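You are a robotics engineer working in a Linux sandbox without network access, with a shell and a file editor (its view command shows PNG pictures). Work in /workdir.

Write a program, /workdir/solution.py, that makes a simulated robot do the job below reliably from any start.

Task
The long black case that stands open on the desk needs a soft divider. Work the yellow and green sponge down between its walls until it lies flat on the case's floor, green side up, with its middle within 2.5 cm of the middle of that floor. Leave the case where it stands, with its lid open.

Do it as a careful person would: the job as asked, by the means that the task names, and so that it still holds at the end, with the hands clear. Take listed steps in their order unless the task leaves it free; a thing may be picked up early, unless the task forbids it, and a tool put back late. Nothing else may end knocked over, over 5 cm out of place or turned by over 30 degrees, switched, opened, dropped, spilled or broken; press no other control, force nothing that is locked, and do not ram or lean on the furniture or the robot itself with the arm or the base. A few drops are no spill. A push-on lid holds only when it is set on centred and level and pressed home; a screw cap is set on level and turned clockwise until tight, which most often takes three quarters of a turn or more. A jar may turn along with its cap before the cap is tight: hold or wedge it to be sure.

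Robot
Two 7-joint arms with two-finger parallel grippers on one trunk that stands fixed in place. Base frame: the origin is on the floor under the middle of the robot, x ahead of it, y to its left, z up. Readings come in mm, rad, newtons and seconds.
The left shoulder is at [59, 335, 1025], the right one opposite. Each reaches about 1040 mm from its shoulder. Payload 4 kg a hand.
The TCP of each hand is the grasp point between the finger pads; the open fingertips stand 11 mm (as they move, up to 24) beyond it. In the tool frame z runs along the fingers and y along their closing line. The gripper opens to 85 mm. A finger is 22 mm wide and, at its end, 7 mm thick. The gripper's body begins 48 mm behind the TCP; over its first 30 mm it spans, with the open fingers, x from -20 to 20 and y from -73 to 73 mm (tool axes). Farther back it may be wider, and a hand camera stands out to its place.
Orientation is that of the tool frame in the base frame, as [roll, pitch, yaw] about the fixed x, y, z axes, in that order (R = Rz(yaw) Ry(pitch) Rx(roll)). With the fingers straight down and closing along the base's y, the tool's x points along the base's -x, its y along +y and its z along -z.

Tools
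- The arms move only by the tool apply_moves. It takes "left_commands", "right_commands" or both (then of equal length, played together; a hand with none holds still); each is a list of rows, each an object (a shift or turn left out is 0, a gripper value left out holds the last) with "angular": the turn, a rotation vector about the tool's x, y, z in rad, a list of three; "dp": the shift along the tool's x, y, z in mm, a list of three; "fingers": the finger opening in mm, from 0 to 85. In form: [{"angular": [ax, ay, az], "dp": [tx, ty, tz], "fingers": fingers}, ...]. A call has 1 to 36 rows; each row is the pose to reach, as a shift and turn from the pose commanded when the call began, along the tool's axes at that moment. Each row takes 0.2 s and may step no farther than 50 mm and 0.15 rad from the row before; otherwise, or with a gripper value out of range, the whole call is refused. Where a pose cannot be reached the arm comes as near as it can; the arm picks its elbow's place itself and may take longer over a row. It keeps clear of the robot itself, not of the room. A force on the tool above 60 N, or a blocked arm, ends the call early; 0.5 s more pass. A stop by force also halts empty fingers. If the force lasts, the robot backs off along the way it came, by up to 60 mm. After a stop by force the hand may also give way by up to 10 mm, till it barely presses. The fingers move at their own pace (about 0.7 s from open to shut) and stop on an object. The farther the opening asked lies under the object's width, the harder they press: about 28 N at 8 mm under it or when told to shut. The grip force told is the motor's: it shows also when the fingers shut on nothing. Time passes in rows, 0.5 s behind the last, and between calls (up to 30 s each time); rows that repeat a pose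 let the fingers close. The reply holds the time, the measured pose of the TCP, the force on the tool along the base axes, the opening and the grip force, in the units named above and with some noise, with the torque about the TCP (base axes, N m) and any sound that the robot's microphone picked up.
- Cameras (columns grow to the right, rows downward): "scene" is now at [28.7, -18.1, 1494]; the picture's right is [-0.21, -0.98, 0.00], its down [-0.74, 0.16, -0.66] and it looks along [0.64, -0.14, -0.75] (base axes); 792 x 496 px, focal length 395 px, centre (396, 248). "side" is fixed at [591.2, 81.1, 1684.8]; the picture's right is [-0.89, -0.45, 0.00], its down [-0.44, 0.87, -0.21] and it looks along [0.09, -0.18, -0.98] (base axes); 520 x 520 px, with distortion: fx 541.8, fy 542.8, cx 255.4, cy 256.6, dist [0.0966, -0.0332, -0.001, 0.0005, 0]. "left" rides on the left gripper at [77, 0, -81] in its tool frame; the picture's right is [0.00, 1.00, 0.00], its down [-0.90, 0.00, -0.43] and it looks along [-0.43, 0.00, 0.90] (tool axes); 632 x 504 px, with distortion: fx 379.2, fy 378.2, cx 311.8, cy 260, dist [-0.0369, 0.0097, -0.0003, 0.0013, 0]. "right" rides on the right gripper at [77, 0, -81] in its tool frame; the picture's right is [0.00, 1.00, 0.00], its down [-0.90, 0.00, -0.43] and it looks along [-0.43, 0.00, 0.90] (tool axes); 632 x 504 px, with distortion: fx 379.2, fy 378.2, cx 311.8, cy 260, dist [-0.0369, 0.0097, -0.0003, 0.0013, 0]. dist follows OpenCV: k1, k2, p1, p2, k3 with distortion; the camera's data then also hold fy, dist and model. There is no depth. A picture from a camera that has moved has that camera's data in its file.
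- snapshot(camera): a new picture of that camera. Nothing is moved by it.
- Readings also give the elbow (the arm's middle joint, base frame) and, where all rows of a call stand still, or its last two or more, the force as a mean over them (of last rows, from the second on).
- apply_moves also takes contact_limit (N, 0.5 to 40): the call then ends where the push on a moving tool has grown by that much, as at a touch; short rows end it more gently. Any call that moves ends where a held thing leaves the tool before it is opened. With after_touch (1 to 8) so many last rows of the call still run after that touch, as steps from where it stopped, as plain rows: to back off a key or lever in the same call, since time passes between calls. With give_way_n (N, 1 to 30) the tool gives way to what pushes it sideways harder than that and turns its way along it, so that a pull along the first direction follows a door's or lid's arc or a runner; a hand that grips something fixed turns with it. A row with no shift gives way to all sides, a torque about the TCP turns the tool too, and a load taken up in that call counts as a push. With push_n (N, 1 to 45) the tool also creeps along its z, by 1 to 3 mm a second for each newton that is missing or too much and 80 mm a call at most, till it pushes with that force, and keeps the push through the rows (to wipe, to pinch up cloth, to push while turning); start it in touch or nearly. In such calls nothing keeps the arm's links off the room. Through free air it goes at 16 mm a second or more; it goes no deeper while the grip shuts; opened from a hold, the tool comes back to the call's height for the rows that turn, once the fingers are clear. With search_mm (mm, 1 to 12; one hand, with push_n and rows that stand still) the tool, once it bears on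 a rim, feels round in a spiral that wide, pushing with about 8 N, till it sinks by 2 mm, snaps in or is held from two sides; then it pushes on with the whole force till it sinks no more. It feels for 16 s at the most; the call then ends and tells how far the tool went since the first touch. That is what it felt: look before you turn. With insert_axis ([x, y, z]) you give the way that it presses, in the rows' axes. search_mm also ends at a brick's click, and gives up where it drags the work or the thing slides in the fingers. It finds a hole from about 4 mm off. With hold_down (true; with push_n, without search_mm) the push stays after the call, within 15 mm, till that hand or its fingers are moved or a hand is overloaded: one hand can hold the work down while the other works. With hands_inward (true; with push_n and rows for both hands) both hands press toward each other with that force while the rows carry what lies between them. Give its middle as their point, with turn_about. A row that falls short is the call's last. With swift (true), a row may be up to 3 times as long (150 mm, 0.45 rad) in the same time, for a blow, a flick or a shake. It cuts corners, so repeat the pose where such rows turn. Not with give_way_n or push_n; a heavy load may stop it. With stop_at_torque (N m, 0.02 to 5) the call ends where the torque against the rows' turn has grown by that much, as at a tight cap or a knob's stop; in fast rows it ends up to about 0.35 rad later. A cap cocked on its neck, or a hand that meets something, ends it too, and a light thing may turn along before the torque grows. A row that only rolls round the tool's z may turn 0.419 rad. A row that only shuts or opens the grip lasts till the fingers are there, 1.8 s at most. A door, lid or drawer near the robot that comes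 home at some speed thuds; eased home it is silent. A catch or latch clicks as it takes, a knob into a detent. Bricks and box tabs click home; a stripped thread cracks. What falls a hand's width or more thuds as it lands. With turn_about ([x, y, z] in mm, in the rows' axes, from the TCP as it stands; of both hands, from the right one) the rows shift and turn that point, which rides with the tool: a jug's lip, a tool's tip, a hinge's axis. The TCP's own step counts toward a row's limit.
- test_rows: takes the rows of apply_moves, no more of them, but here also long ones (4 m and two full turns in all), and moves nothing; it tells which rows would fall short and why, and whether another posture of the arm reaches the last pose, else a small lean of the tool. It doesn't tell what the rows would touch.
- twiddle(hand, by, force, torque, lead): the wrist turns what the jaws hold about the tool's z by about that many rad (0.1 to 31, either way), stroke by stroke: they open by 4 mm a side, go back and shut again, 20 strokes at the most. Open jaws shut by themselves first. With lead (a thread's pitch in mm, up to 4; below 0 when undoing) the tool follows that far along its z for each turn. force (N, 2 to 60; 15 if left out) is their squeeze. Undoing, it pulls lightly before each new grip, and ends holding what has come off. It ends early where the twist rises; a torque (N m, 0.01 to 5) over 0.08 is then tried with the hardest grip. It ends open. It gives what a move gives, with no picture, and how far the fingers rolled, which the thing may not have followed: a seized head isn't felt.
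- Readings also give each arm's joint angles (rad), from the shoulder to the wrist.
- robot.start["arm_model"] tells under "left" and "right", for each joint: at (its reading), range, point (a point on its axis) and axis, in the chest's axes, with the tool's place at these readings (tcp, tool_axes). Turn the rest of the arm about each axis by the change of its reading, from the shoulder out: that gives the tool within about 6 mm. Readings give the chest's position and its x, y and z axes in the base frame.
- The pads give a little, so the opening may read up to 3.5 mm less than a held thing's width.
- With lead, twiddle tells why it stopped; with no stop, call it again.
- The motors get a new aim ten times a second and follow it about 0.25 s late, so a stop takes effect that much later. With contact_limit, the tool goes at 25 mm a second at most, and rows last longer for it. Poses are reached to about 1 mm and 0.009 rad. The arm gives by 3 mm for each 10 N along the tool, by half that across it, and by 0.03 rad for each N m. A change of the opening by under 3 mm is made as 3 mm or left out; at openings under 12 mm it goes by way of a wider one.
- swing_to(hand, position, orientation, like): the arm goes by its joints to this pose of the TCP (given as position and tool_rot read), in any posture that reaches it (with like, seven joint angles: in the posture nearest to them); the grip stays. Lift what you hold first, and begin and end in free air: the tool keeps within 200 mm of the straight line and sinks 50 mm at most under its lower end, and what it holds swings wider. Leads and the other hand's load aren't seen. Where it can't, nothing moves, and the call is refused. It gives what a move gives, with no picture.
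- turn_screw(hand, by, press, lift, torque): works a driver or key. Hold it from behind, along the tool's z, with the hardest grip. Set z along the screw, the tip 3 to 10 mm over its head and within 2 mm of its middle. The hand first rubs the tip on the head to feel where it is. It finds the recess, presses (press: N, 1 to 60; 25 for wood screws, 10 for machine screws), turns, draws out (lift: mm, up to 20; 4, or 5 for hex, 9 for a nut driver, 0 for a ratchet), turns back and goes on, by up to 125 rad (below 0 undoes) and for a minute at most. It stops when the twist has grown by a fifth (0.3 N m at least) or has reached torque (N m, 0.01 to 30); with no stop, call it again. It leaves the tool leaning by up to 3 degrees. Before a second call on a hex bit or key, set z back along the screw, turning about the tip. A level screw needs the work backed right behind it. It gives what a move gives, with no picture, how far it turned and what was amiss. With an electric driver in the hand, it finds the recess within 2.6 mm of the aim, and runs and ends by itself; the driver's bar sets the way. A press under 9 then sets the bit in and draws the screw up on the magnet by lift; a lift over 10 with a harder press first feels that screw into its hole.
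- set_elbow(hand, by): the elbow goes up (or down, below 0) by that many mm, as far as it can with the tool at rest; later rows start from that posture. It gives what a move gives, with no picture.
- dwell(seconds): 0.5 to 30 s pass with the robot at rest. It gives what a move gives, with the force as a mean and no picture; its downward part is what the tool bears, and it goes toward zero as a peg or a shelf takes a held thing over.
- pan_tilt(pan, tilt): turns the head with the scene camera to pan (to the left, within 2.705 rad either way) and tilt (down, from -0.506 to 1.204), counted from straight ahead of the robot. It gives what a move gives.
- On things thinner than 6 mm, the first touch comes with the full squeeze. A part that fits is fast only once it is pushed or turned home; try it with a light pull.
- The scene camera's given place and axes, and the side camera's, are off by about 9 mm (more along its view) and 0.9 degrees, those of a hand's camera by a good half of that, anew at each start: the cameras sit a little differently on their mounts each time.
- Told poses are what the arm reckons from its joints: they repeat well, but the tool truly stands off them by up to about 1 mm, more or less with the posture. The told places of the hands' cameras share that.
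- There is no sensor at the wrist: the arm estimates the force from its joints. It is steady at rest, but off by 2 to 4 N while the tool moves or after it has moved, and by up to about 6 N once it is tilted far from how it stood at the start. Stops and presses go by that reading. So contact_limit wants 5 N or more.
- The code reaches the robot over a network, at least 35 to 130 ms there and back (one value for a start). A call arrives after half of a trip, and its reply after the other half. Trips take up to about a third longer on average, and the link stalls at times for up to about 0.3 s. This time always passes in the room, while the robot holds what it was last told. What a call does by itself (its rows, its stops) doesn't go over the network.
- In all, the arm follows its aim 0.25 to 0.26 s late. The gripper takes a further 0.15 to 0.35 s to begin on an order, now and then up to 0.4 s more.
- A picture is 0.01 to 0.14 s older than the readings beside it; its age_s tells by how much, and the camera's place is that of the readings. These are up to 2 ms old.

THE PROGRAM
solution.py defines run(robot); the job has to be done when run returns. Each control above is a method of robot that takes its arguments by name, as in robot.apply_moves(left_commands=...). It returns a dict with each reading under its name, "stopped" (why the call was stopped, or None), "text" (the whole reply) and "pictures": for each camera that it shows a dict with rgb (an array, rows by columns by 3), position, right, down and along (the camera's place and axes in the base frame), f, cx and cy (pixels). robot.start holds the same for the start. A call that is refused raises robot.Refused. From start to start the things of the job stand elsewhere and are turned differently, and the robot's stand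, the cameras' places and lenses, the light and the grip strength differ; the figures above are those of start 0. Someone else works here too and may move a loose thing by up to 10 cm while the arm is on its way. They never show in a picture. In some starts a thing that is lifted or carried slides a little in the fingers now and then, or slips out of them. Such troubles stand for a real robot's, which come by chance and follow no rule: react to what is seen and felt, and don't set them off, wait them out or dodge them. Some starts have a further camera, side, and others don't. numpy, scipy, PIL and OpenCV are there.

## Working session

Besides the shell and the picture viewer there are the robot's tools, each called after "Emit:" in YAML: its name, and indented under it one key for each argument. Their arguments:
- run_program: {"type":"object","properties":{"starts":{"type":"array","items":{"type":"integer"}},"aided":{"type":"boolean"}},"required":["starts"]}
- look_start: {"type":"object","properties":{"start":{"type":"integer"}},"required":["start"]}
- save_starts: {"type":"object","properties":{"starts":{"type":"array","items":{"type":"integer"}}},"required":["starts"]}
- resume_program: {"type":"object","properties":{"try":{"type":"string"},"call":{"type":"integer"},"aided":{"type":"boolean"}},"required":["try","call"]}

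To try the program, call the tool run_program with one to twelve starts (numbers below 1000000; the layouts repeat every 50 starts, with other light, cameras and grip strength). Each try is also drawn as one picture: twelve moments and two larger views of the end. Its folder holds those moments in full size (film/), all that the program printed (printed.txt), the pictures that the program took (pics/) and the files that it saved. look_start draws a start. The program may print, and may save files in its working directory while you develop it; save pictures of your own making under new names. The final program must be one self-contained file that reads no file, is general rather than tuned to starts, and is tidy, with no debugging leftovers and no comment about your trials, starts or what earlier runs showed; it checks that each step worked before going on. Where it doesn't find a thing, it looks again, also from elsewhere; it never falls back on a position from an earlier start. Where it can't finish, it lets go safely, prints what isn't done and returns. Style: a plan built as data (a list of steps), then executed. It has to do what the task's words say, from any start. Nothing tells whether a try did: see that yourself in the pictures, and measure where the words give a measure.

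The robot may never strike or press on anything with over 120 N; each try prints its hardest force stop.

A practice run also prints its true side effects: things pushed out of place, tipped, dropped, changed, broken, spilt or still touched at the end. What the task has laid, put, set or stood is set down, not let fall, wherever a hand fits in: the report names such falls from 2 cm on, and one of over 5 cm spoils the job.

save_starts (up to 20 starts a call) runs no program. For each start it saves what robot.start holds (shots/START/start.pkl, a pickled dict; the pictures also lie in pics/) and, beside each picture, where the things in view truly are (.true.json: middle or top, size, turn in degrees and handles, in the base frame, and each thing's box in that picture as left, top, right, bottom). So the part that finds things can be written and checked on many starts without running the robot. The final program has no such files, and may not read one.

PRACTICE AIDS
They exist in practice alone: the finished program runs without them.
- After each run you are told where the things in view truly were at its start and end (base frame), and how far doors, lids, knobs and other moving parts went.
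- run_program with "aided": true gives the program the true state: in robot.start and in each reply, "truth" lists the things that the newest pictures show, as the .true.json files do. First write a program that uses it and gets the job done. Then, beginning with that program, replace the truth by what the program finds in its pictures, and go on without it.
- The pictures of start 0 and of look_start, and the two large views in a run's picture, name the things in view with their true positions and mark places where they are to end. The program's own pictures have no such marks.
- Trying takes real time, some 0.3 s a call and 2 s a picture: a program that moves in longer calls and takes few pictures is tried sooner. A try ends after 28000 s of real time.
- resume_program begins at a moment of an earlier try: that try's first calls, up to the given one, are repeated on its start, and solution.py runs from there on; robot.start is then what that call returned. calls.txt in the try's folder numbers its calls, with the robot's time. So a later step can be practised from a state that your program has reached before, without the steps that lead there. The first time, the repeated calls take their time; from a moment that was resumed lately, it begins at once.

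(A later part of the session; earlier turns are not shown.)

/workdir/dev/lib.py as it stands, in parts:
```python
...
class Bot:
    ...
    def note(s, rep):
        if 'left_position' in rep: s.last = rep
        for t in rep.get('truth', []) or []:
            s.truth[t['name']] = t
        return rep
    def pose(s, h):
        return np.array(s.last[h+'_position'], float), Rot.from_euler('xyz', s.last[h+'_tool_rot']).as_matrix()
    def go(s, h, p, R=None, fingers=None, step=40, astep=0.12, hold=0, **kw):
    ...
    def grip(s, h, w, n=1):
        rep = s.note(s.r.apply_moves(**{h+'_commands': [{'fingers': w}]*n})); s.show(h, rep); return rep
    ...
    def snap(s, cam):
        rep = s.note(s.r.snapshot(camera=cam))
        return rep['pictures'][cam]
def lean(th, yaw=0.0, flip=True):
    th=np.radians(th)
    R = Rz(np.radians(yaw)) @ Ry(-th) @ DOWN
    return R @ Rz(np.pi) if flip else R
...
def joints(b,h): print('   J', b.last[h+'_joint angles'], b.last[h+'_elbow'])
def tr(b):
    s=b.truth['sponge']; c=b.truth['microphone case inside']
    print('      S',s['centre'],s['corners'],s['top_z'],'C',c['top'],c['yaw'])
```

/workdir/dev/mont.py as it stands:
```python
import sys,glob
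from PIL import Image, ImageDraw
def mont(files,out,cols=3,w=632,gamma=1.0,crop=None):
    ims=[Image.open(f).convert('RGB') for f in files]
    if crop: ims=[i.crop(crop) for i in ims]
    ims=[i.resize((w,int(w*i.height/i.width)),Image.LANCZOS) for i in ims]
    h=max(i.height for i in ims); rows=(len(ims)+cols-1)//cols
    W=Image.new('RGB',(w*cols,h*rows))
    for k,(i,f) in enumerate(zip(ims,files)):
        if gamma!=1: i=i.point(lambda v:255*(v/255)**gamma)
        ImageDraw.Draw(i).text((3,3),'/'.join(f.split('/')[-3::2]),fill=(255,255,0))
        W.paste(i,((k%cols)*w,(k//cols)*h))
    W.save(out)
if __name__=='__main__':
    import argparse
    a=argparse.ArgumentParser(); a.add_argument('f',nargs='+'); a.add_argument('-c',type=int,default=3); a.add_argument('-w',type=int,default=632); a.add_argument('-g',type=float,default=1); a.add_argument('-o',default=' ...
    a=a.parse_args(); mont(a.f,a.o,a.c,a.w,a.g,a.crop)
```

```bash
cd /workdir; head -42 runs/005_start4/printed.txt; python3 dev/mont.py $(ls runs/005_start4/pics/*.png | tail -2) -c 2
```

```text
t 38.5 left [733.8, -100.1, 880.3] [-3.14, -0.496, -0.002] F [0.4, 0.4, 0.9] w 27.6 0.1 None []
press -27
t 39.5 left [722.5, -99.5, 845.7] [-3.14, -0.489, -0.002] F [1.2, 1.2, 1.6] w 27.6 0.2 None []
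t 41.7 left [721.8, -100.7, 820.1] [3.135, -0.487, 0.002] F [-0.4, 0.9, 1.8] w 27.6 0.0 None []
      S [750.0, -100.0, 783.0] [[795.0, -130.0, 781.0], [795.0, -70.0, 782.0], [705.0, -70.0, 784.0], [705.0, -130.0, 784.0]] 810.0 C [750.0, -100.0, 755.0] -90.0
t 43.1 left [721.6, -100.0, 811.3] [-3.14, -0.489, -0.002] F [-0.8, 0.5, 2.9] w 27.6 0.1 None []
      S [749.0, -100.0, 780.0] [[795.0, -130.0, 782.0], [795.0, -70.0, 781.0], [705.0, -70.0, 782.0], [705.0, -130.0, 782.0]] 809.0 C [750.0, -100.0, 755.0] -90.0
t 44.5 left [722.0, -100.2, 807.1] [-3.14, -0.49, -0.002] F [-0.6, 0.7, 5.7] w 28.1 0.8 None []
      S [749.0, -100.0, 779.0] [[795.0, -130.0, 781.0], [795.0, -70.0, 781.0], [706.0, -70.0, 781.0], [706.0, -130.0, 781.0]] 808.0 C [750.0, -100.0, 755.0] -90.0
t 45.9 left [722.5, -99.9, 802.8] [-3.141, -0.495, -0.001] F [0.0, 1.1, 8.5] w 28.1 0.2 None []
      S [749.0, -99.0, 777.0] [[795.0, -130.0, 781.0], [795.0, -70.0, 781.0], [707.0, -69.0, 781.0], [707.0, -130.0, 769.0]] 807.0 C [750.0, -100.0, 755.0] -90.0
t 47.5 left [721.5, -100.1, 841.8] [-3.14, -0.485, -0.002] F [0.7, 0.4, 0.2] w 27.6 0.0 None []
      S [750.0, -100.0, 781.0] [[795.0, -130.0, 781.0], [795.0, -70.0, 781.0], [705.0, -69.0, 781.0], [705.0, -129.0, 781.0]] 809.0 C [750.0, -100.0, 755.0] -90.0
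press 21
t 48.8 left [770.4, -98.8, 843.8] [3.138, -0.482, 0.009] F [0.7, 1.6, 0.3] w 27.6 0.2 None []
t 50.8 left [769.6, -100.3, 821.2] [-3.138, -0.485, -0.005] F [1.8, 0.8, 3.3] w 27.6 0.1 None []
      S [750.0, -100.0, 777.0] [[795.0, -130.0, 777.0], [795.0, -70.0, 778.0], [706.0, -70.0, 782.0], [705.0, -129.0, 782.0]] 804.0 C [750.0, -100.0, 755.0] -90.0
t 52.3 left [770.3, -99.8, 811.1] [-3.138, -0.494, -0.003] F [1.6, 0.7, 3.6] w 27.6 0.0 None []
      S [750.0, -100.0, 772.0] [[794.0, -130.0, 763.0], [795.0, -71.0, 763.0], [706.0, -70.0, 783.0], [706.0, -129.0, 782.0]] 791.0 C [750.0, -100.0, 755.0] -90.0
t 53.7 left [770.4, -100.1, 807.0] [3.136, -0.492, 0.002] F [3.3, 0.7, 5.6] w 27.6 0.2 None []
      S [750.0, -100.0, 771.0] [[794.0, -130.0, 760.0], [794.0, -71.0, 760.0], [706.0, -70.0, 783.0], [706.0, -129.0, 783.0]] 788.0 C [750.0, -100.0, 755.0] -90.0
t 55.1 left [770.1, -100.2, 802.9] [3.135, -0.494, 0.002] F [3.4, 1.0, 8.1] w 27.6 0.2 None []
      S [749.0, -100.0, 770.0] [[794.0, -130.0, 758.0], [794.0, -71.0, 759.0], [706.0, -70.0, 783.0], [705.0, -129.0, 783.0]] 787.0 C [750.0, -100.0, 755.0] -90.0
t 56.7 left [768.7, -100.5, 840.8] [-3.135, -0.477, 0.004] F [1.0, 0.9, 0.8] w 27.6 0.0 None []
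      S [747.0, -100.0, 771.0] [[791.0, -130.0, 784.0], [791.0, -71.0, 785.0], [704.0, -70.0, 783.0], [703.0, -129.0, 783.0]] 788.0 C [747.0, -100.0, 755.0] -90.0
press -27
t 58.1 left [722.6, -99.6, 844.8] [3.14, -0.49, -0.003] F [0.8, 1.3, 1.4] w 27.6 0.1 None []
t 60.1 left [722.2, -99.6, 820.6] [3.141, -0.49, 0.004] F [1.5, 0.9, 0.9] w 27.6 0.0 None []
      S [747.0, -100.0, 771.0] [[791.0, -130.0, 784.0], [791.0, -71.0, 785.0], [704.0, -70.0, 783.0], [703.0, -129.0, 783.0]] 788.0 C [747.0, -100.0, 755.0] -90.0
t 61.7 left [720.8, -100.3, 811.3] [-3.142, -0.489, -0.005] F [1.0, 0.4, 3.5] w 27.6 0.1 None []
      S [747.0, -100.0, 771.0] [[791.0, -130.0, 784.0], [791.0, -71.0, 785.0], [704.0, -70.0, 783.0], [703.0, -129.0, 783.0]] 787.0 C [747.0, -100.0, 755.0] -90.0
t 63.0 left [722.4, -100.1, 806.9] [3.14, -0.491, 0.004] F [-0.8, 0.7, 5.6] w 28.1 0.4 None []
      S [748.0, -100.0, 771.0] [[791.0, -130.0, 784.0], [791.0, -71.0, 759.0], [704.0, -70.0, 772.0], [704.0, -129.0, 771.0]] 787.0 C [747.0, -100.0, 755.0] -90.0
t 64.4 left [722.4, -101.0, 803.3] [3.138, -0.492, 0.005] F [-0.9, 1.5, 8.5] w 28.1 0.3 None []
      S [748.0, -100.0, 770.0] [[791.0, -130.0, 784.0], [791.0, -71.0, 759.0], [704.0, -70.0, 772.0], [704.0, -130.0, 770.0]] 787.0 C [747.0, -100.0, 755.0] -90.0
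t 66.0 left [721.7, -98.9, 840.9] [-3.135, -0.485, -0.009] F [0.7, 1.3, 0.6] w 27.6 0.1 None []
      S [748.0, -100.0, 771.0] [[791.0, -130.0, 784.0], [791.0, -71.0, 784.0], [704.0, -70.0, 783.0], [703.0, -129.0, 783.0]] 787.0 C [747.0, -100.0, 755.0] -90.0
press 21
t 67.2 left [769.4, -100.2, 844.3] [-3.138, -0.48, -0.003] F [0.8, -0.2, 1.0] w 27.6 0.1 None []
t 69.2 left [770.9, -100.4, 821.7] [3.14, -0.492, 0.007] F [0.6, 1.5, 0.6] w 27.6 0.0 None []
      S [748.0, -100.0, 771.0] [[791.0, -130.0, 784.0], [791.0, -71.0, 784.0], [704.0, -70.0, 783.0], [703.0, -129.0, 783.0]] 787.0 C [747.0, -100.0, 755.0] -90.0
t 70.8 left [769.9, -99.9, 810.7] [3.14, -0.494, -0.002] F [0.9, 1.1, 2.2] w 27.6 0.2 None []
```

View /tmp/m.png

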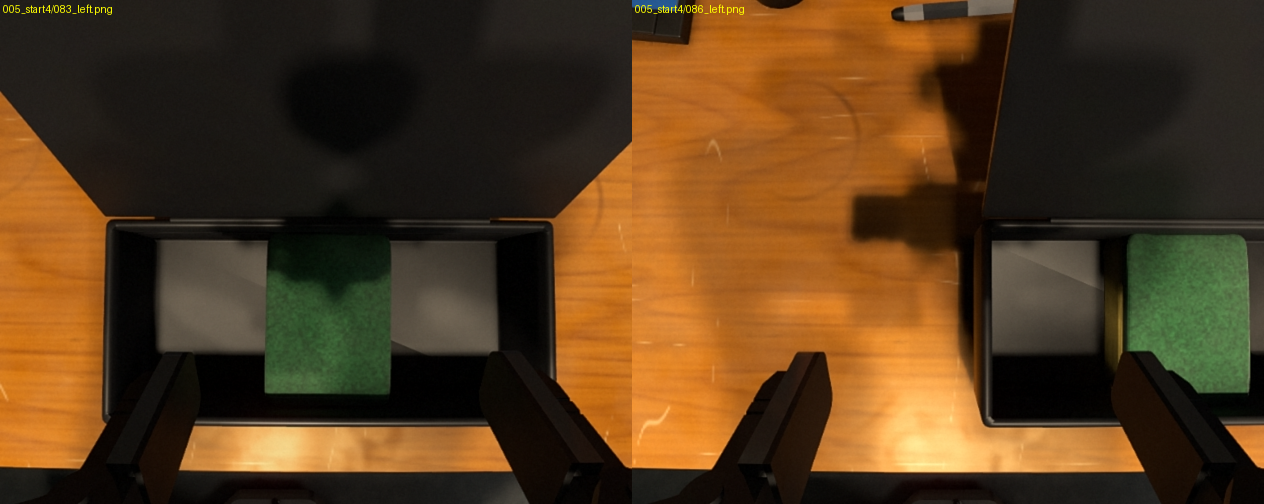

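```bash
cd /workdir; cat > dev/e2.py <<'EOF'
SH={'left':np.array([59,335,1025.]),'right':np.array([59,-335,1025.])}
def need(h,pts,yaw=0):
    for th in range(25,70):
        R=lean(th,yaw)
        if all(np.linalg.norm(np.array(p)-310*R[:,2]-SH[h])<=718 for p in pts): return th
    return 70
def tipz(w): return 11+13.5*np.sqrt(max(0,1-(w/85.)**1.6))
DATA=[]
def shot(b,cam,tag):
    b.note(b.r.dwell(seconds=0.5))
    p=b.snap(cam); DATA.append(dict(tag=tag,cam=cam,pic=p,truth=dict(b.truth),rep={k:v for k,v in b.last.items() if k not in('pictures','text')}))
def over(p,th,height,back=0):
    R=lean(th); cam=np.array([p[0]-back,p[1],p[2]+height])
    return cam-R@np.array([77,0,-81.]),R
def park(b,h):
    s=1 if h=='left' else -1
    b.go(h,[470,s*370,1000],lean(25))
def run(robot):
    b = Bot(robot); b.show=lambda h,rep: (rep['stopped'] and print('STOP',rep['stopped'],rep[h+'_position']))
    for h,s in (('left',1),('right',-1)):
        like=list(robot.start[h+'_joint angles']); like[6]-=np.pi
        rep=b.note(robot.swing_to(hand=h,position=[470,s*370,1000],orientation=list(Rot.from_matrix(lean(25)).as_euler('xyz')),like=like)); joints(b,h)
    b.note(robot.pan_tilt(pan=0,tilt=0.75)); shot(b,'scene','survey')
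    S=lambda: np.array(b.truth['sponge']['centre']); C=lambda: np.array(b.truth['microphone case inside']['top'])
    sp,c=S(),C()
    key=int(sp[0]+sp[1])
    opt={h:need(h,[sp+[0,0,80],c+[0,0,95]]) for h in SH}
    h=min(opt,key=opt.get); th=opt[h]; R=lean(th)
    ex=[-5,5,-3,3,0][key%5]; gz=[778,784][key%2]; gw=[46,38][(key//2)%2]
    print(opt,'ex',ex,'gz',gz,'gw',gw); tr(b)
    p,Rl=over(c,max(th,need(h,[c+[-30,0,180]])),280,15); b.go(h,p,Rl,hold=1); shot(b,h,'case'); joints(b,h)
    p,Rl=over(S(),th,220); b.go(h,p,Rl,hold=1); shot(b,h,'sponge'); tr(b)
    sp=S(); x0=-12*np.sin(np.radians(th))
    b.go(h,[sp[0]+x0, sp[1], 820], R,fingers=78,hold=1); shot(b,h,'hover'); tr(b); sp=S()
    b.go(h,[sp[0]+x0, sp[1], 820], R,hold=1)
    b.go(h,[sp[0]+x0, sp[1], gz], R, step=8,contact_limit=10); shot(b,h,'down')
    rep=b.grip(h,gw); print('grip',rep[h+'_gripper_width'],rep[h+'_grasp_force'],rep[h+'_force']); tr(b); shot(b,h,'gripped')
    up=gz+62
    b.go(h,[sp[0]+x0, sp[1], up], R, step=15,hold=1); tr(b); shot(b,h,'lifted'); c=C()
    b.go(h,[c[0]+x0+ex, c[1], up], R, step=25,hold=1); tr(b); shot(b,h,'over'); c=C()
    b.go(h,[c[0]+x0+ex, c[1], up], R,hold=1)
    t=np.radians(th); low=max(gz+7, 806-48*np.cos(t)+20*np.sin(t))
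    rep=b.go(h,[c[0]+x0+ex, c[1], low], R, step=4,hold=1,contact_limit=20); print('in',low,rep[h+'_position'],rep[h+'_force']); tr(b); shot(b,h,'in')
    b.grip(h,76); tr(b)
    b.go(h,[c[0]-25, c[1], 880], R, step=15,fingers=85); tr(b)
    opt={g:need(g,[c+[25,0,95]]) for g in SH}; g=min(opt,key=opt.get)
    if g!=h: park(b,h)
    h=g; th=opt[g]; R=lean(th); t=np.radians(th); print('press with',h,th)
    p,Rl=over(c,th,260,15); b.go(h,p,Rl,hold=1); shot(b,h,'wedged'); joints(b,h)
    b.grip(h,28)
    corner=R@np.array([-11,0,23])
    def at(x,z): return np.array([C()[0]+x,S()[1],z])-corner
    for x in (-41+25*np.tan(t),41-22*np.cos(t))*2:
        b.go(h,at(x,830),R,step=20,hold=1)
        rep=b.go(h,at(x,777),R,step=5,hold=1,contact_limit=14); print('press %.0f'%x,np.round(rep[h+'_position']+corner,1),rep[h+'_force'])
        p=b.pose(h)[0]; b.go(h,p+[0,0,45],R,step=10); tr(b)
    p,Rl=over(c,th,260,15); b.go(h,p,Rl,hold=1,fingers=85); shot(b,h,'done')
    park(b,h); shot(b,'scene','end')
    pickle.dump(DATA,open('data.pkl','wb'))
EOF
sed -i "s/print('      S',s\['centre'\],s\['corners'\],s\['top_z'\],'C',c\['top'\],c\['yaw'\])/print('   S',[int(v) for v in s['centre']],int(s['top_z']),'C',[int(v) for v in c['top'][:2]],c['yaw'])/" dev/lib.py
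cat dev/lib.py dev/e2.py > solution.py
```

```text
(no output)
```

Emit:
run_program:
  starts: [0,1,2,17]
  aided: true

```text
start 0: the program ran to its end; ended at 92 s after 56 calls; force stops 0; side effects: sponge tipped; mic case was pushed out of place; picture: runs/006_start0/film.png
truly, at the start (base frame, mm): sponge middle [848.0, 89.0, 766.0]; microphone case inside top [800.0, -100.0, 755.0], turned -90.0 degrees; microphone case middle [800.0, -100.0, 776.0], turned -90.0 degrees
truly, at the end (base frame, mm): sponge middle [719.0, -173.0, 785.0]; microphone case inside top [715.0, -323.0, 755.0], turned -100.0 degrees; microphone case middle [715.0, -323.0, 776.0], turned -100.0 degrees; microphone case lid middle [789.0, -336.0, 848.0], turned to 115.0 degrees (shut 0.0, open 115.0)
truly, parts that move: microphone case lid turns from 0 (shut) to 115 (open) degrees: 115 at the start, 115 to 115 on the way, 115 at the end; tape stop key slides from 0 (shut) to 4 (open) mm: -0 at the start, -0 to -0 on the way, -0 at the end
   J [-0.201, 0.037, -0.056, 2.084, -0.106, 0.593, 0.22] [74.1, 338.1, 1445.1]
   J [-1.351, 0.487, -1.637, 2.061, 0.826, 0.81, -0.679] [90.0, -519.0, 1400.2]
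{'left': 35, 'right': 44} ex -3 gz 784 gw 46
   S [848, 89, 766] 782 C [800, -100] -90.0
   J [0.717, 1.079, 0.133, 0.641, 0.314, 0.958, -0.801] [342.8, 90.1, 1223.1]
   S [848, 89, 766] 782 C [800, -100] -90.0
   S [848, 89, 766] 782 C [800, -100] -90.0
grip 48.0 4.9 [-1.7, 0.1, 4.4]
   S [849, 89, 766] 783 C [800, -100] -90.0
   S [849, 89, 819] 837 C [800, -100] -90.0
   S [799, -100, 823] 840 C [753, -235] -96.0
in 791 [752.5, -196.8, 836.0] [1.1, 0.6, 3.7]
   S [762, -196, 815] 834 C [715, -323] -100.0
   S [762, -193, 814] 836 C [715, -323] -100.0
   S [748, -162, 783] 815 C [715, -323] -100.0
press with right 25
   J [-0.323, 0.873, -0.967, 1.461, 1.117, 0.909, -0.939] [359.9, -438.9, 1299.0]
press -29 [ 685.3 -162.5  777.2] [0.8, 0.7, 0.7]
   S [749, -162, 783] 815 C [715, -323] -100.0
press 21 [ 737.5 -160.9  783.3] [-0.2, 1.5, 8.7]
   S [742, -157, 790] 828 C [715, -323] -100.0
press -29 [ 684.3 -151.6  780.1] [-2.6, 1.5, 6.3]
   S [687, -147, 791] 833 C [715, -323] -100.0
press 21 [ 737.9 -142.8  782.2] [1.9, 0.8, 6.6]
   S [725, -134, 800] 844 C [715, -323] -100.0

start 1: the program ran to its end; ended at 91 s after 56 calls; force stops 0; side effects: none; picture: runs/006_start1/film.png
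truly, at the start (base frame, mm): sponge middle [802.0, 162.0, 766.0]; microphone case inside top [850.0, -100.0, 755.0], turned -90.0 degrees
truly, at the end (base frame, mm): sponge middle [843.0, -102.0, 772.0]; microphone case inside top [843.0, -102.0, 755.0], turned -90.0 degrees
truly, parts that move: microphone case lid turns from 0 (shut) to 115 (open) degrees: 115 at the start, 115 to 115 on the way, 115 at the end; tape stop key slides from 0 (shut) to 4 (open) mm: -0 at the start, -0 to -0 on the way, -0 at the end; tape play key slides from 0 (shut) to 4 (open) mm: -0 at the start, -0 to -0 on the way, -0 at the end; top grey drawer unit drawer slides from 0 (shut) to 455 (open) mm: 0 at the start, 0 to 0 on the way, 0 at the end
   J [-0.258, 0.04, -0.115, 2.08, -0.103, 0.595, 0.222] [73.9, 339.0, 1444.8]
   J [-0.309, 0.042, -0.166, 2.079, -0.099, 0.597, 0.215] [74.1, -340.0, 1445.0]
{'left': 46, 'right': 47} ex 0 gz 778 gw 46
   S [802, 162, 766] 782 C [850, -100] -90.0
   J [0.686, 1.199, 0.145, 0.49, 0.461, 0.85, -0.881] [366.9, 86.1, 1176.9]
   S [802, 162, 766] 782 C [850, -100] -90.0
   S [802, 162, 766] 782 C [850, -100] -90.0
grip 45.2 7.2 [-2.8, -0.1, 1.3]
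   S [804, 162, 766] 782 C [850, -100] -90.0
   S [804, 162, 820] 838 C [850, -100] -90.0
   S [852, -100, 822] 840 C [850, -100] -90.0
in 787.0431942247411 [840.9, -100.2, 789.9] [-1.4, -0.7, 1.9]
   S [850, -100, 780] 813 C [850, -100] -90.0
   S [848, -102, 788] 820 C [849, -102] -90.0
   S [848, -102, 788] 820 C [848, -102] -90.0
press with right 28
   J [0.354, 0.942, -0.028, 0.923, 0.271, 0.827, -0.504] [381.1, -217.0, 1272.2]
press -28 [ 821.6 -101.4  781.4] [-0.2, -2.2, 7.5]
   S [848, -102, 786] 819 C [848, -102] -90.0
press 22 [ 870.2 -101.6  781.4] [-0.1, -1.7, 6.8]
   S [843, -102, 772] 789 C [843, -102] -90.0
press -28 [ 816.2 -101.1  781.2] [-1.7, -1.8, 6.5]
   S [843, -102, 772] 788 C [843, -102] -90.0
press 22 [ 865.7 -101.5  781.5] [-0.2, -1.4, 6.2]
   S [843, -102, 772] 788 C [843, -102] -90.0

start 2: the program ran to its end; ended at 85 s after 55 calls; force stops 0; side effects: none; picture: runs/006_start2/film.png
truly, at the start (base frame, mm): sponge middle [768.0, 81.0, 766.0]; microphone case inside top [800.0, -150.0, 755.0], turned -90.0 degrees; microphone case middle [800.0, -150.0, 776.0], turned -90.0 degrees; microphone case lid middle [875.0, -150.0, 848.0], turned to 115.0 degrees (shut 0.0, open 115.0)
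truly, at the end (base frame, mm): sponge middle [797.0, -151.0, 771.0]; microphone case inside top [797.0, -150.0, 755.0], turned -90.0 degrees
truly, parts that move: microphone case lid turns from 0 (shut) to 115 (open) degrees: 115 at the start, 115 to 115 on the way, 115 at the end; tape stop key slides from 0 (shut) to 4 (open) mm: -0 at the start, -0 to -0 on the way, -0 at the end; tape play key slides from 0 (shut) to 4 (open) mm: -0 at the start, -0 to -0 on the way, -0 at the end
   J [-0.11, 0.035, 0.04, 2.087, -0.12, 0.595, 0.239] [74.0, 337.0, 1445.0]
   J [-0.653, 0.056, -0.524, 2.075, -0.054, 0.586, 0.178] [72.8, -347.0, 1445.0]
{'left': 44, 'right': 26} ex 0 gz 784 gw 46
   S [768, 81, 766] 782 C [800, -150] -90.0
   J [0.187, 0.789, -0.246, 1.185, 0.452, 0.785, -0.586] [353.0, -279.9, 1321.9]
   S [768, 81, 766] 782 C [800, -150] -90.0
   S [768, 81, 766] 782 C [800, -150] -90.0
grip 47.2 4.6 [-1.2, -0.2, 4.0]
   S [769, 81, 766] 782 C [800, -150] -90.0
   S [769, 81, 819] 837 C [800, -150] -90.0
   S [803, -150, 821] 839 C [800, -150] -90.0
in 791 [795.0, -150.4, 792.8] [-1.5, -0.5, 5.8]
   S [801, -151, 778] 810 C [800, -150] -90.0
   S [800, -151, 786] 818 C [800, -150] -90.0
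   S [800, -151, 786] 818 C [800, -150] -90.0
press with right 25
   J [0.195, 0.812, -0.232, 1.196, 0.442, 0.768, -0.585] [360.0, -275.7, 1315.0]
press -29 [ 771.9 -151.7  781.1] [0.6, 0.7, 6.7]
   S [800, -151, 786] 818 C [800, -150] -90.0
press 21 [ 822.7 -151.2  780.9] [2.0, -0.3, 5.5]
   S [797, -151, 772] 788 C [797, -150] -90.0
press -29 [ 768.1 -150.1  780.7] [-0.6, -0.3, 5.3]
   S [797, -151, 772] 788 C [797, -150] -90.0
press 21 [ 818.9 -150.2  781.3] [-1.0, 0.4, 5.8]
   S [797, -151, 771] 788 C [797, -150] -90.0

start 17: the program ran to its end; ended at 91 s after 56 calls; force stops 0; side effects: none; picture: runs/006_start17/film.png
truly, at the start (base frame, mm): sponge middle [798.0, 117.0, 766.0]; microphone case inside top [800.0, -50.0, 755.0], turned -90.0 degrees; microphone case middle [800.0, -50.0, 776.0], turned -90.0 degrees
truly, at the end (base frame, mm): sponge middle [796.0, -50.0, 771.0]; microphone case inside top [796.0, -50.0, 755.0], turned -90.0 degrees
truly, parts that move: microphone case lid turns from 0 (shut) to 115 (open) degrees: 115 at the start, 115 to 115 on the way, 115 at the end
   J [-0.175, 0.037, -0.028, 2.084, -0.108, 0.595, 0.222] [74.0, 338.2, 1445.1]
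   J [-0.796, 0.066, -0.684, 2.072, -0.01, 0.585, 0.131] [72.0, -352.1, 1445.1]
{'left': 28, 'right': 37} ex -5 gz 784 gw 38
   S [798, 117, 766] 782 C [800, -50] -90.0
   J [0.627, 1.012, 0.077, 0.703, 0.236, 1.03, -0.682] [353.1, 125.1, 1247.2]
   S [798, 117, 766] 782 C [800, -50] -90.0
   S [798, 117, 766] 782 C [800, -50] -90.0
grip 40.5 7.2 [-3.1, 1.9, 4.7]
   S [799, 117, 766] 783 C [800, -50] -90.0
   S [800, 118, 816] 835 C [800, -50] -90.0
   S [797, -49, 819] 838 C [800, -50] -90.0
in 791 [788.7, -51.4, 794.2] [-0.4, 1.1, 5.5]
   S [796, -50, 774] 797 C [796, -50] -90.0
   S [796, -50, 777] 799 C [796, -50] -90.0
   S [796, -50, 777] 799 C [796, -50] -90.0
press with right 25
   J [0.335, 0.909, -0.302, 1.002, 0.552, 0.913, -0.745] [374.0, -226.0, 1284.9]
press -29 [767.3 -49.5 780.4] [-0.9, -1.3, 6.2]
   S [796, -50, 772] 788 C [796, -50] -90.0
press 21 [818.  -49.9 780.8] [0.4, -0.7, 4.8]
   S [796, -50, 771] 788 C [796, -50] -90.0
press -29 [767.5 -48.8 780.5] [-0.1, 0.2, 7.5]
   S [796, -50, 771] 787 C [796, -50] -90.0
press 21 [818.1 -50.  780.5] [1.2, -0.8, 5.3]
   S [796, -50, 771] 787 C [796, -50] -90.0
```

```bash
cd /workdir; ls runs/006_start0; python3 dev/mont.py $(ls runs/006_start0/pics/*.png | grep -v 000_ | head -9) -w 420 -g 0.7; python3 -c "
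import pickle
for d in pickle.load(open('runs/006_start0/data.pkl','rb'))[:9]: print(d['tag'],d['rep']['left_position'],d['rep']['left_tool_rot'],d['rep']['left_force'],d['truth']['sponge']['centre'],d['truth']['sponge']['corners'])
"
```

```text
calls.txt
data.pkl
film
film.png
pics
printed.txt
solution.py
survey [470.6, 370.0, 1000.2] [3.14, -0.435, 0.002] [-1.3, -0.5, 0.7] [848.0, 89.0, 766.0] [[893.0, 59.0, 779.0], [893.0, 119.0, 753.0], [803.0, 119.0, 753.0], [803.0, 59.0, 753.0]]
case [767.4, -100.3, 924.3] [-3.14, -0.614, -0.004] [-0.1, -0.5, 0.7] [848.0, 89.0, 766.0] [[893.0, 59.0, 779.0], [893.0, 119.0, 753.0], [803.0, 119.0, 753.0], [803.0, 59.0, 753.0]]
sponge [831.2, 89.2, 875.1] [-3.138, -0.614, -0.004] [-0.5, -0.2, 1.5] [848.0, 89.0, 766.0] [[893.0, 59.0, 779.0], [893.0, 119.0, 753.0], [803.0, 119.0, 753.0], [803.0, 59.0, 753.0]]
hover [840.1, 88.6, 820.0] [3.137, -0.608, 0.003] [-0.5, 0.3, 2.4] [848.0, 89.0, 766.0] [[893.0, 59.0, 779.0], [893.0, 119.0, 753.0], [803.0, 119.0, 753.0], [803.0, 59.0, 753.0]]
down [841.3, 89.2, 784.6] [-3.137, -0.607, -0.002] [0.3, -0.7, 2.3] [848.0, 89.0, 766.0] [[893.0, 59.0, 779.0], [893.0, 119.0, 753.0], [803.0, 119.0, 753.0], [803.0, 59.0, 753.0]]
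gripped [841.5, 88.9, 787.0] [-3.138, -0.611, -0.002] [-1.8, 0.0, 4.4] [849.0, 89.0, 766.0] [[894.0, 58.0, 767.0], [894.0, 119.0, 753.0], [805.0, 119.0, 754.0], [805.0, 58.0, 754.0]]
lifted [840.6, 89.5, 842.9] [-3.138, -0.611, 0.0] [-1.0, -0.1, 0.8] [849.0, 89.0, 820.0] [[893.0, 58.0, 807.0], [893.0, 120.0, 807.0], [806.0, 120.0, 807.0], [806.0, 58.0, 807.0]]
over [790.2, -100.0, 846.3] [-3.138, -0.611, 0.0] [0.5, 0.6, 1.8] [799.0, -100.0, 823.0] [[844.0, -130.0, 834.0], [843.0, -69.0, 810.0], [755.0, -69.0, 811.0], [755.0, -132.0, 811.0]]
in [752.5, -196.8, 835.9] [3.129, -0.623, 0.004] [1.1, 0.6, 3.8] [762.0, -196.0, 815.0] [[809.0, -225.0, 806.0], [805.0, -164.0, 801.0], [718.0, -167.0, 817.0], [719.0, -228.0, 806.0]]
```

View /tmp/m.png

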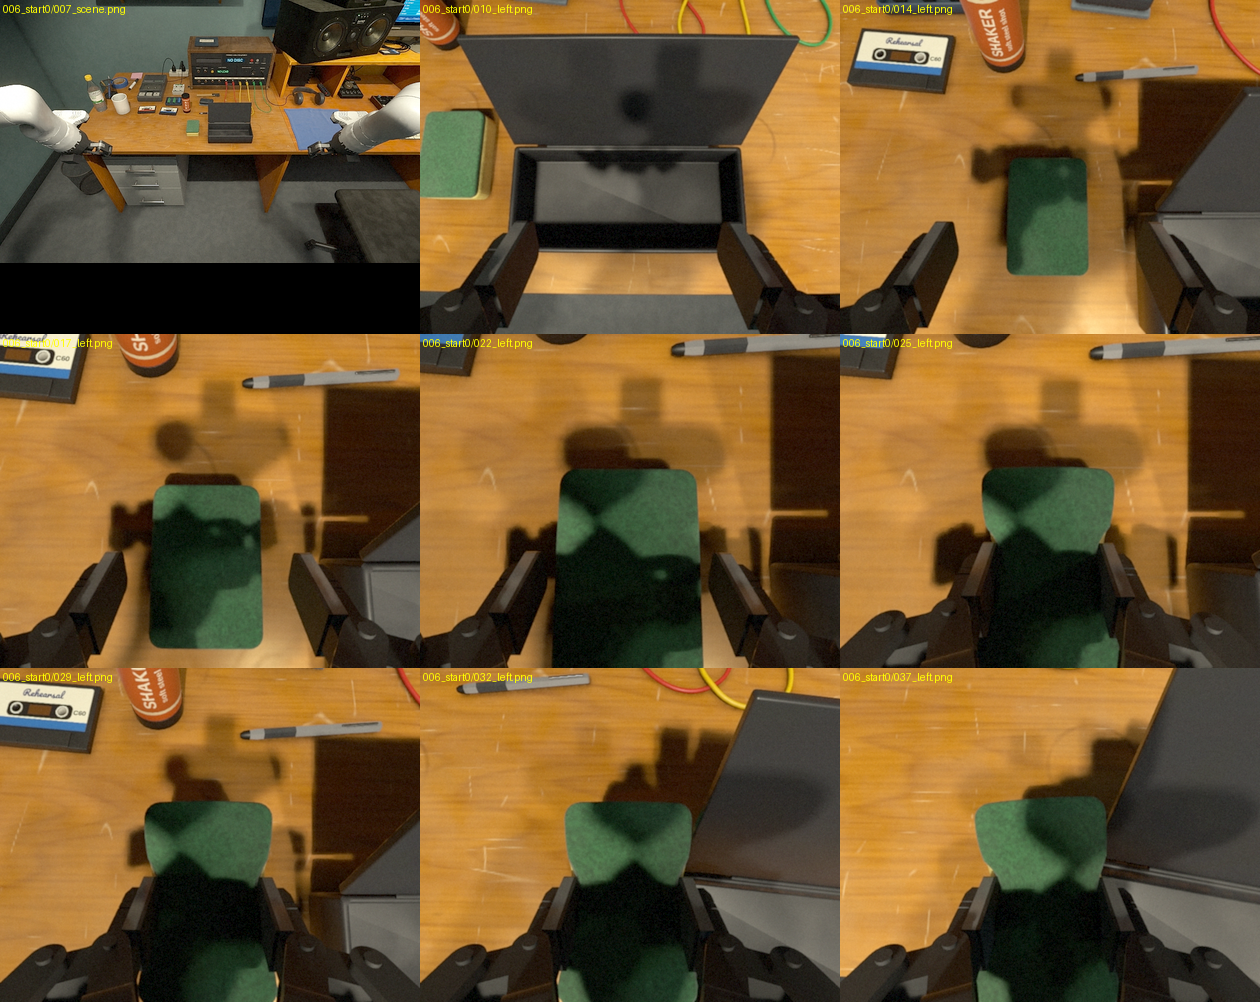

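```bash
cd /workdir; python3 - <<'EOF'
s=open('dev/e2.py').read()
s=s.replace("""up=gz+62
""","""up=gz+68
""")
s=s.replace("""    b.go(h,[c[0]+x0+ex, c[1], up], R, step=25,hold=1); tr(b); shot(b,h,'over'); c=C()
""","""    b.go(h,[c[0]+x0-10, sp[1], up], R, step=25)
    b.go(h,[c[0]+x0-10, c[1], up], R, step=25,hold=1); tr(b); shot(b,h,'over'); c=C()
""")
s=s.replace("for x in (-41+25*np.tan(t),41-22*np.cos(t))*2:","for x in (-41+25*np.tan(t),41-22*np.cos(t))[::(1 if key%3 else -1)]*2:")
s=s.replace("[470,s*370,1000]","[520,s*370,1000]")
s=s.replace("; joints(b,h)","")
s=s.replace("print('press %.0f'%x,np.round(rep[h+'_position']+corner,1),rep[h+'_force'])","print('press %.0f'%x,np.round(rep[h+'_position']+corner,1)[2],rep[h+'_force'],end='')")
s=s.replace("shot(b,h,'sponge'); tr(b)","shot(b,h,'sponge')")
open('dev/e2.py','w').write(s)
EOF
cat dev/lib.py dev/e2.py > solution.py
```

```text
(no output)
```

Emit:
run_program:
  starts: [0,3,5,6,7,8,9,10]
  aided: true

```text
start 0: the program ran to its end; ended at 94 s after 57 calls; force stops 0; side effects: none; picture: runs/007_start0/film.png
truly, at the start (base frame, mm): sponge middle [848.0, 89.0, 766.0]; microphone case inside top [800.0, -100.0, 755.0], turned -90.0 degrees; microphone case middle [800.0, -100.0, 776.0], turned -90.0 degrees
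truly, at the end (base frame, mm): sponge middle [798.0, -101.0, 772.0]; microphone case inside top [798.0, -100.0, 755.0], turned -90.0 degrees
truly, parts that move: microphone case lid turns from 0 (shut) to 115 (open) degrees: 115 at the start, 115 to 115 on the way, 115 at the end; tape stop key slides from 0 (shut) to 4 (open) mm: -0 at the start, -0 to -0 on the way, -0 at the end
{'left': 35, 'right': 44} ex -3 gz 784 gw 46
   S [848, 89, 766] 782 C [800, -100] -90.0
   S [848, 89, 766] 782 C [800, -100] -90.0
grip 48.0 4.8 [-1.3, 0.4, 3.8]
   S [849, 89, 766] 782 C [800, -100] -90.0
   S [849, 89, 827] 844 C [800, -100] -90.0
   S [792, -101, 829] 846 C [800, -100] -90.0
in 791 [790.1, -100.1, 792.5] [-1.0, -0.7, 4.5]
   S [800, -101, 777] 805 C [800, -100] -90.0
   S [800, -101, 783] 809 C [800, -100] -90.0
   S [800, -101, 783] 809 C [800, -100] -90.0
press with right 25
press -29 780.6 [0.6, 1.3, 5.2]   S [799, -101, 781] 809 C [800, -100] -90.0
press 21 780.8 [2.1, 2.2, 5.3]   S [798, -101, 772] 789 C [798, -100] -90.0
press -29 780.6 [-0.8, 1.4, 4.6]   S [798, -101, 772] 788 C [798, -100] -90.0
press 21 781.0 [-0.9, 1.6, 4.2]   S [798, -101, 772] 788 C [798, -100] -90.0

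start 3: the program ran to its end; ended at 94 s after 57 calls; force stops 0; side effects: none; picture: runs/007_start3/film.png
truly, at the start (base frame, mm): sponge middle [763.0, 197.0, 766.0]; microphone case inside top [800.0, -50.0, 755.0], turned -90.0 degrees; microphone case middle [800.0, -50.0, 776.0], turned -90.0 degrees; microphone case lid middle [875.0, -50.0, 848.0], turned to 115.0 degrees (shut 0.0, open 115.0)
truly, at the end (base frame, mm): sponge middle [798.0, -49.0, 771.0]; microphone case inside top [798.0, -50.0, 755.0], turned -90.0 degrees
truly, parts that move: microphone case lid turns from 0 (shut) to 115 (open) degrees: 115 at the start, 115 to 115 on the way, 115 at the end; tape stop key slides from 0 (shut) to 4 (open) mm: -0 at the start, -0 to -0 on the way, -0 at the end; tape play key slides from 0 (shut) to 4 (open) mm: -0 at the start, -0 to -0 on the way, -0 at the end
{'left': 28, 'right': 47} ex -5 gz 778 gw 46
   S [763, 197, 766] 782 C [800, -50] -90.0
   S [763, 197, 766] 782 C [800, -50] -90.0
grip 47.6 6.8 [-0.8, 0.2, 4.5]
   S [765, 197, 766] 782 C [800, -50] -90.0
   S [765, 198, 827] 844 C [800, -50] -90.0
   S [792, -50, 829] 846 C [800, -50] -90.0
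in 785 [789.6, -49.6, 786.3] [-0.7, 0.8, 6.0]
   S [799, -49, 775] 802 C [799, -50] -90.0
   S [798, -49, 781] 805 C [798, -50] -90.0
   S [798, -49, 781] 805 C [798, -50] -90.0
press with right 25
press 21 780.9 [1.1, 0.2, 6.6]   S [798, -49, 780] 805 C [798, -50] -90.0
press -29 780.2 [-2.1, 1.1, 6.5]   S [798, -49, 771] 788 C [798, -50] -90.0
press 21 780.5 [2.5, 1.5, 6.7]   S [798, -49, 771] 788 C [798, -50] -90.0
press -29 780.6 [2.0, -0.5, 6.2]   S [798, -49, 771] 787 C [798, -50] -90.0

start 5: the program ran to its end; ended at 94 s after 57 calls; force stops 0; side effects: none; picture: runs/007_start5/film.png
truly, at the start (base frame, mm): sponge middle [779.0, 96.0, 766.0]; microphone case inside top [750.0, -100.0, 755.0], turned -90.0 degrees; microphone case middle [750.0, -100.0, 776.0], turned -90.0 degrees; microphone case lid middle [825.0, -100.0, 848.0], turned to 115.0 degrees (shut 0.0, open 115.0)
truly, at the end (base frame, mm): sponge middle [747.0, -99.0, 771.0]; microphone case inside top [748.0, -100.0, 755.0], turned -90.0 degrees; microphone case middle [748.0, -100.0, 776.0], turned -90.0 degrees; microphone case lid middle [822.0, -100.0, 848.0], turned to 115.0 degrees (shut 0.0, open 115.0)
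truly, parts that move: microphone case lid turns from 0 (shut) to 115 (open) degrees: 115 at the start, 115 to 115 on the way, 115 at the end; tape stop key slides from 0 (shut) to 4 (open) mm: -0 at the start, -0 to -0 on the way, -0 at the end
{'left': 25, 'right': 30} ex -5 gz 784 gw 38
   S [779, 96, 766] 782 C [750, -100] -90.0
   S [779, 96, 766] 782 C [750, -100] -90.0
grip 39.6 7.2 [1.1, 1.6, 2.7]
   S [781, 95, 766] 783 C [750, -100] -90.0
   S [781, 96, 823] 842 C [750, -100] -90.0
   S [743, -100, 826] 845 C [750, -100] -90.0
in 791 [739.9, -99.8, 793.9] [2.8, 0.4, 4.1]
   S [747, -100, 775] 802 C [748, -100] -90.0
   S [748, -100, 780] 806 C [747, -100] -90.0
   S [748, -100, 780] 806 C [747, -100] -90.0
press with right 25
press -29 780.1 [-1.9, -0.4, 6.7]   S [747, -99, 772] 788 C [748, -100] -90.0
press 21 780.3 [-2.0, 0.9, 5.1]   S [747, -99, 771] 788 C [748, -100] -90.0
press -29 780.8 [-1.3, -0.4, 6.6]   S [747, -99, 771] 787 C [748, -100] -90.0
press 21 779.9 [-1.7, -0.3, 5.7]   S [747, -99, 771] 787 C [748, -100] -90.0

start 6: the program ran to its end; ended at 90 s after 57 calls; force stops 0; side effects: none; picture: runs/007_start6/film.png
truly, at the start (base frame, mm): sponge middle [709.0, 91.0, 766.0]; microphone case inside top [750.0, -100.0, 755.0], turned -90.0 degrees; microphone case middle [750.0, -100.0, 776.0], turned -90.0 degrees; microphone case lid middle [825.0, -100.0, 848.0], turned to 115.0 degrees (shut 0.0, open 115.0)
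truly, at the end (base frame, mm): sponge middle [748.0, -100.0, 771.0]; microphone case inside top [748.0, -100.0, 755.0], turned -90.0 degrees; microphone case middle [748.0, -100.0, 776.0], turned -90.0 degrees; microphone case lid middle [823.0, -100.0, 848.0], turned to 115.0 degrees (shut 0.0, open 115.0)
truly, parts that move: microphone case lid turns from 0 (shut) to 115 (open) degrees: 115 at the start, 115 to 115 on the way, 115 at the end; tape stop key slides from 0 (shut) to 4 (open) mm: -0 at the start, -0 to -0 on the way, -0 at the end
{'left': 25, 'right': 25} ex -5 gz 778 gw 46
   S [709, 91, 766] 782 C [750, -100] -90.0
   S [709, 91, 766] 782 C [750, -100] -90.0
grip 46.8 7.0 [0.5, 1.0, 1.8]
   S [710, 90, 766] 782 C [750, -100] -90.0
   S [711, 92, 827] 844 C [750, -100] -90.0
   S [742, -99, 828] 846 C [750, -100] -90.0
in 785 [740.2, -100.4, 786.2] [1.7, -0.8, 3.8]
   S [748, -100, 776] 803 C [749, -100] -90.0
   S [748, -100, 782] 807 C [748, -100] -90.0
   S [748, -100, 782] 807 C [748, -100] -90.0
press with right 25
press -29 781.0 [-3.4, -0.7, 4.0]   S [748, -100, 772] 788 C [748, -100] -90.0
press 21 781.0 [-0.5, -0.1, 3.6]   S [748, -100, 771] 787 C [748, -100] -90.0
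press -29 780.9 [-1.8, 0.2, 4.4]   S [748, -100, 771] 787 C [748, -100] -90.0
press 21 780.7 [-2.0, -0.5, 5.5]   S [748, -100, 771] 787 C [748, -100] -90.0

start 7: the program ran to its end; ended at 92 s after 56 calls; force stops 0; side effects: none; picture: runs/007_start7/film.png
truly, at the start (base frame, mm): sponge middle [738.0, 208.0, 766.0]; microphone case inside top [750.0, -50.0, 755.0], turned -90.0 degrees; microphone case middle [750.0, -50.0, 776.0], turned -90.0 degrees; microphone case lid middle [825.0, -50.0, 848.0], turned to 115.0 degrees (shut 0.0, open 115.0)
truly, at the end (base frame, mm): sponge middle [748.0, -51.0, 771.0]; microphone case inside top [748.0, -50.0, 755.0], turned -90.0 degrees; microfibre cloth middle [820.0, -549.0, 753.0], its own corners [[655.0, -380.0, 753.0], [653.0, -703.0, 754.0], [976.0, -712.0, 753.0], [978.0, -389.0, 755.0]], 100% lying open
truly, parts that move: microphone case lid turns from 0 (shut) to 115 (open) degrees: 115 at the start, 115 to 115 on the way, 115 at the end; tape stop key slides from 0 (shut) to 4 (open) mm: -0 at the start, -0 to -0 on the way, -0 at the end; tape play key slides from 0 (shut) to 4 (open) mm: -0 at the start, -0 to -0 on the way, -0 at the end
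{'left': 25, 'right': 44} ex 5 gz 778 gw 38
   S [738, 208, 766] 782 C [750, -50] -90.0
   S [738, 208, 766] 782 C [750, -50] -90.0
grip 40.0 8.1 [1.7, 0.0, 2.1]
   S [740, 207, 766] 782 C [750, -50] -90.0
   S [740, 209, 824] 842 C [750, -50] -90.0
   S [741, -50, 827] 845 C [750, -50] -90.0
in 785 [750.1, -50.6, 787.3] [-0.4, 0.5, 3.2]
   S [754, -51, 779] 814 C [752, -50] -90.0
   S [752, -51, 788] 821 C [752, -50] -90.0
   S [752, -51, 788] 822 C [752, -50] -90.0
press with left 25
press -29 781.6 [0.5, -0.3, 2.8]   S [752, -51, 787] 821 C [752, -50] -90.0
press 21 780.6 [2.9, 0.2, 5.4]   S [748, -50, 772] 788 C [748, -50] -90.0
press -29 780.4 [-1.2, -0.2, 4.2]   S [748, -51, 772] 788 C [748, -50] -90.0
press 21 780.8 [0.7, 0.8, 3.0]   S [748, -51, 771] 787 C [748, -50] -90.0

start 8: the program ran to its end; ended at 92 s after 56 calls; force stops 0; side effects: none; picture: runs/007_start8/film.png
truly, at the start (base frame, mm): sponge middle [715.0, 182.0, 766.0]; microphone case inside top [750.0, -50.0, 755.0], turned -90.0 degrees; microphone case middle [750.0, -50.0, 776.0], turned -90.0 degrees; microphone case lid middle [825.0, -50.0, 848.0], turned to 115.0 degrees (shut 0.0, open 115.0)
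truly, at the end (base frame, mm): sponge middle [749.0, -51.0, 771.0]; microphone case inside top [749.0, -50.0, 755.0], turned -90.0 degrees; microfibre cloth middle [820.0, -549.0, 753.0], its own corners [[655.0, -380.0, 753.0], [653.0, -703.0, 754.0], [976.0, -712.0, 753.0], [978.0, -389.0, 755.0]], 100% lying open
truly, parts that move: microphone case lid turns from 0 (shut) to 115 (open) degrees: 115 at the start, 115 to 115 on the way, 115 at the end; tape stop key slides from 0 (shut) to 4 (open) mm: -0 at the start, -0 to -0 on the way, -0 at the end
{'left': 25, 'right': 33} ex -3 gz 784 gw 46
   S [715, 182, 766] 782 C [750, -50] -90.0
   S [715, 182, 766] 782 C [750, -50] -90.0
grip 47.5 5.2 [-0.2, 1.6, -0.6]
   S [716, 181, 766] 782 C [750, -50] -90.0
   S [717, 182, 827] 845 C [750, -50] -90.0
   S [740, -51, 829] 846 C [750, -50] -90.0
in 791 [742.3, -50.6, 792.2] [2.1, -1.1, 2.3]
   S [749, -51, 776] 803 C [749, -50] -90.0
   S [750, -51, 781] 807 C [749, -50] -90.0
   S [750, -51, 781] 807 C [749, -50] -90.0
press with left 25
press 21 780.6 [-0.2, 0.4, 2.8]   S [750, -51, 781] 807 C [749, -50] -90.0
press -29 780.2 [-1.6, 0.0, 2.2]   S [749, -51, 771] 788 C [749, -50] -90.0
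press 21 780.6 [-0.8, 2.0, 2.0]   S [749, -51, 771] 788 C [749, -50] -90.0
press -29 780.2 [0.2, 1.6, 5.1]   S [749, -51, 771] 787 C [749, -50] -90.0

start 9: the program ran to its end; ended at 90 s after 56 calls; force stops 0; side effects: none; picture: runs/007_start9/film.png
truly, at the start (base frame, mm): sponge middle [728.0, 130.0, 766.0]; microphone case inside top [750.0, -50.0, 755.0], turned -90.0 degrees; microphone case middle [750.0, -50.0, 776.0], turned -90.0 degrees; microphone case lid middle [825.0, -50.0, 848.0], turned to 115.0 degrees (shut 0.0, open 115.0)
truly, at the end (base frame, mm): sponge middle [745.0, -50.0, 771.0]; microphone case inside top [745.0, -50.0, 755.0], turned -90.0 degrees; microfibre cloth middle [820.0, -549.0, 753.0], its own corners [[655.0, -380.0, 753.0], [653.0, -703.0, 754.0], [976.0, -712.0, 753.0], [978.0, -389.0, 755.0]], 100% lying open
truly, parts that move: microphone case lid turns from 0 (shut) to 115 (open) degrees: 115 at the start, 115 to 115 on the way, 115 at the end; tape stop key slides from 0 (shut) to 4 (open) mm: -0 at the start, -0 to -0 on the way, -0 at the end
{'left': 25, 'right': 26} ex 3 gz 778 gw 38
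   S [728, 130, 766] 782 C [750, -50] -90.0
   S [728, 130, 766] 782 C [750, -50] -90.0
grip 42.0 8.8 [-0.8, 0.1, 5.3]
   S [730, 130, 766] 782 C [750, -50] -90.0
   S [730, 131, 824] 842 C [750, -50] -90.0
   S [743, -50, 827] 845 C [750, -50] -90.0
in 785 [747.6, -50.1, 786.9] [-1.3, 0.5, 4.9]
   S [752, -50, 779] 812 C [750, -50] -90.0
   S [750, -50, 787] 820 C [750, -50] -90.0
   S [750, -50, 788] 820 C [750, -50] -90.0
press with left 25
press 21 780.5 [2.7, 0.6, 5.9]   S [745, -50, 772] 788 C [745, -50] -90.0
press -29 780.4 [-1.2, -0.2, 4.8]   S [745, -50, 772] 788 C [745, -50] -90.0
press 21 780.8 [-0.2, 0.3, 5.2]   S [745, -50, 771] 787 C [745, -50] -90.0
press -29 780.6 [-0.1, 0.7, 5.2]   S [745, -50, 771] 787 C [745, -50] -90.0

start 10: the program ran to its end; ended at 90 s after 56 calls; force stops 0; side effects: none; picture: runs/007_start10/film.png
truly, at the start (base frame, mm): sponge middle [860.0, 54.0, 766.0]; microphone case inside top [850.0, -150.0, 755.0], turned -90.0 degrees
truly, at the end (base frame, mm): sponge middle [847.0, -149.0, 771.0]; microphone case inside top [847.0, -150.0, 755.0], turned -90.0 degrees
truly, parts that move: microphone case lid turns from 0 (shut) to 115 (open) degrees: 115 at the start, 115 to 115 on the way, 115 at the end; tape stop key slides from 0 (shut) to 4 (open) mm: -0 at the start, -0 to -0 on the way, -0 at the end
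{'left': 58, 'right': 41} ex 0 gz 778 gw 38
   S [860, 54, 766] 782 C [850, -150] -90.0
   S [860, 54, 766] 782 C [850, -150] -90.0
grip 40.0 8.0 [0.5, 0.4, 4.3]
   S [862, 55, 766] 783 C [850, -150] -90.0
   S [863, 55, 822] 840 C [850, -150] -90.0
   S [843, -149, 826] 845 C [850, -150] -90.0
in 785 [842.5, -149.0, 788.1] [0.1, -0.5, 6.3]
   S [852, -149, 779] 813 C [851, -150] -90.0
   S [850, -149, 787] 820 C [851, -150] -90.0
   S [850, -149, 787] 820 C [851, -150] -90.0
press with right 25
press -29 781.1 [0.0, 0.7, 7.6]   S [850, -149, 787] 820 C [851, -150] -90.0
press 21 780.7 [0.3, 0.4, 7.6]   S [847, -149, 772] 789 C [847, -150] -90.0
press -29 780.5 [0.1, -1.1, 6.1]   S [847, -149, 772] 788 C [847, -150] -90.0
press 21 781.1 [-1.7, 1.3, 5.0]   S [847, -149, 771] 788 C [847, -150] -90.0
```

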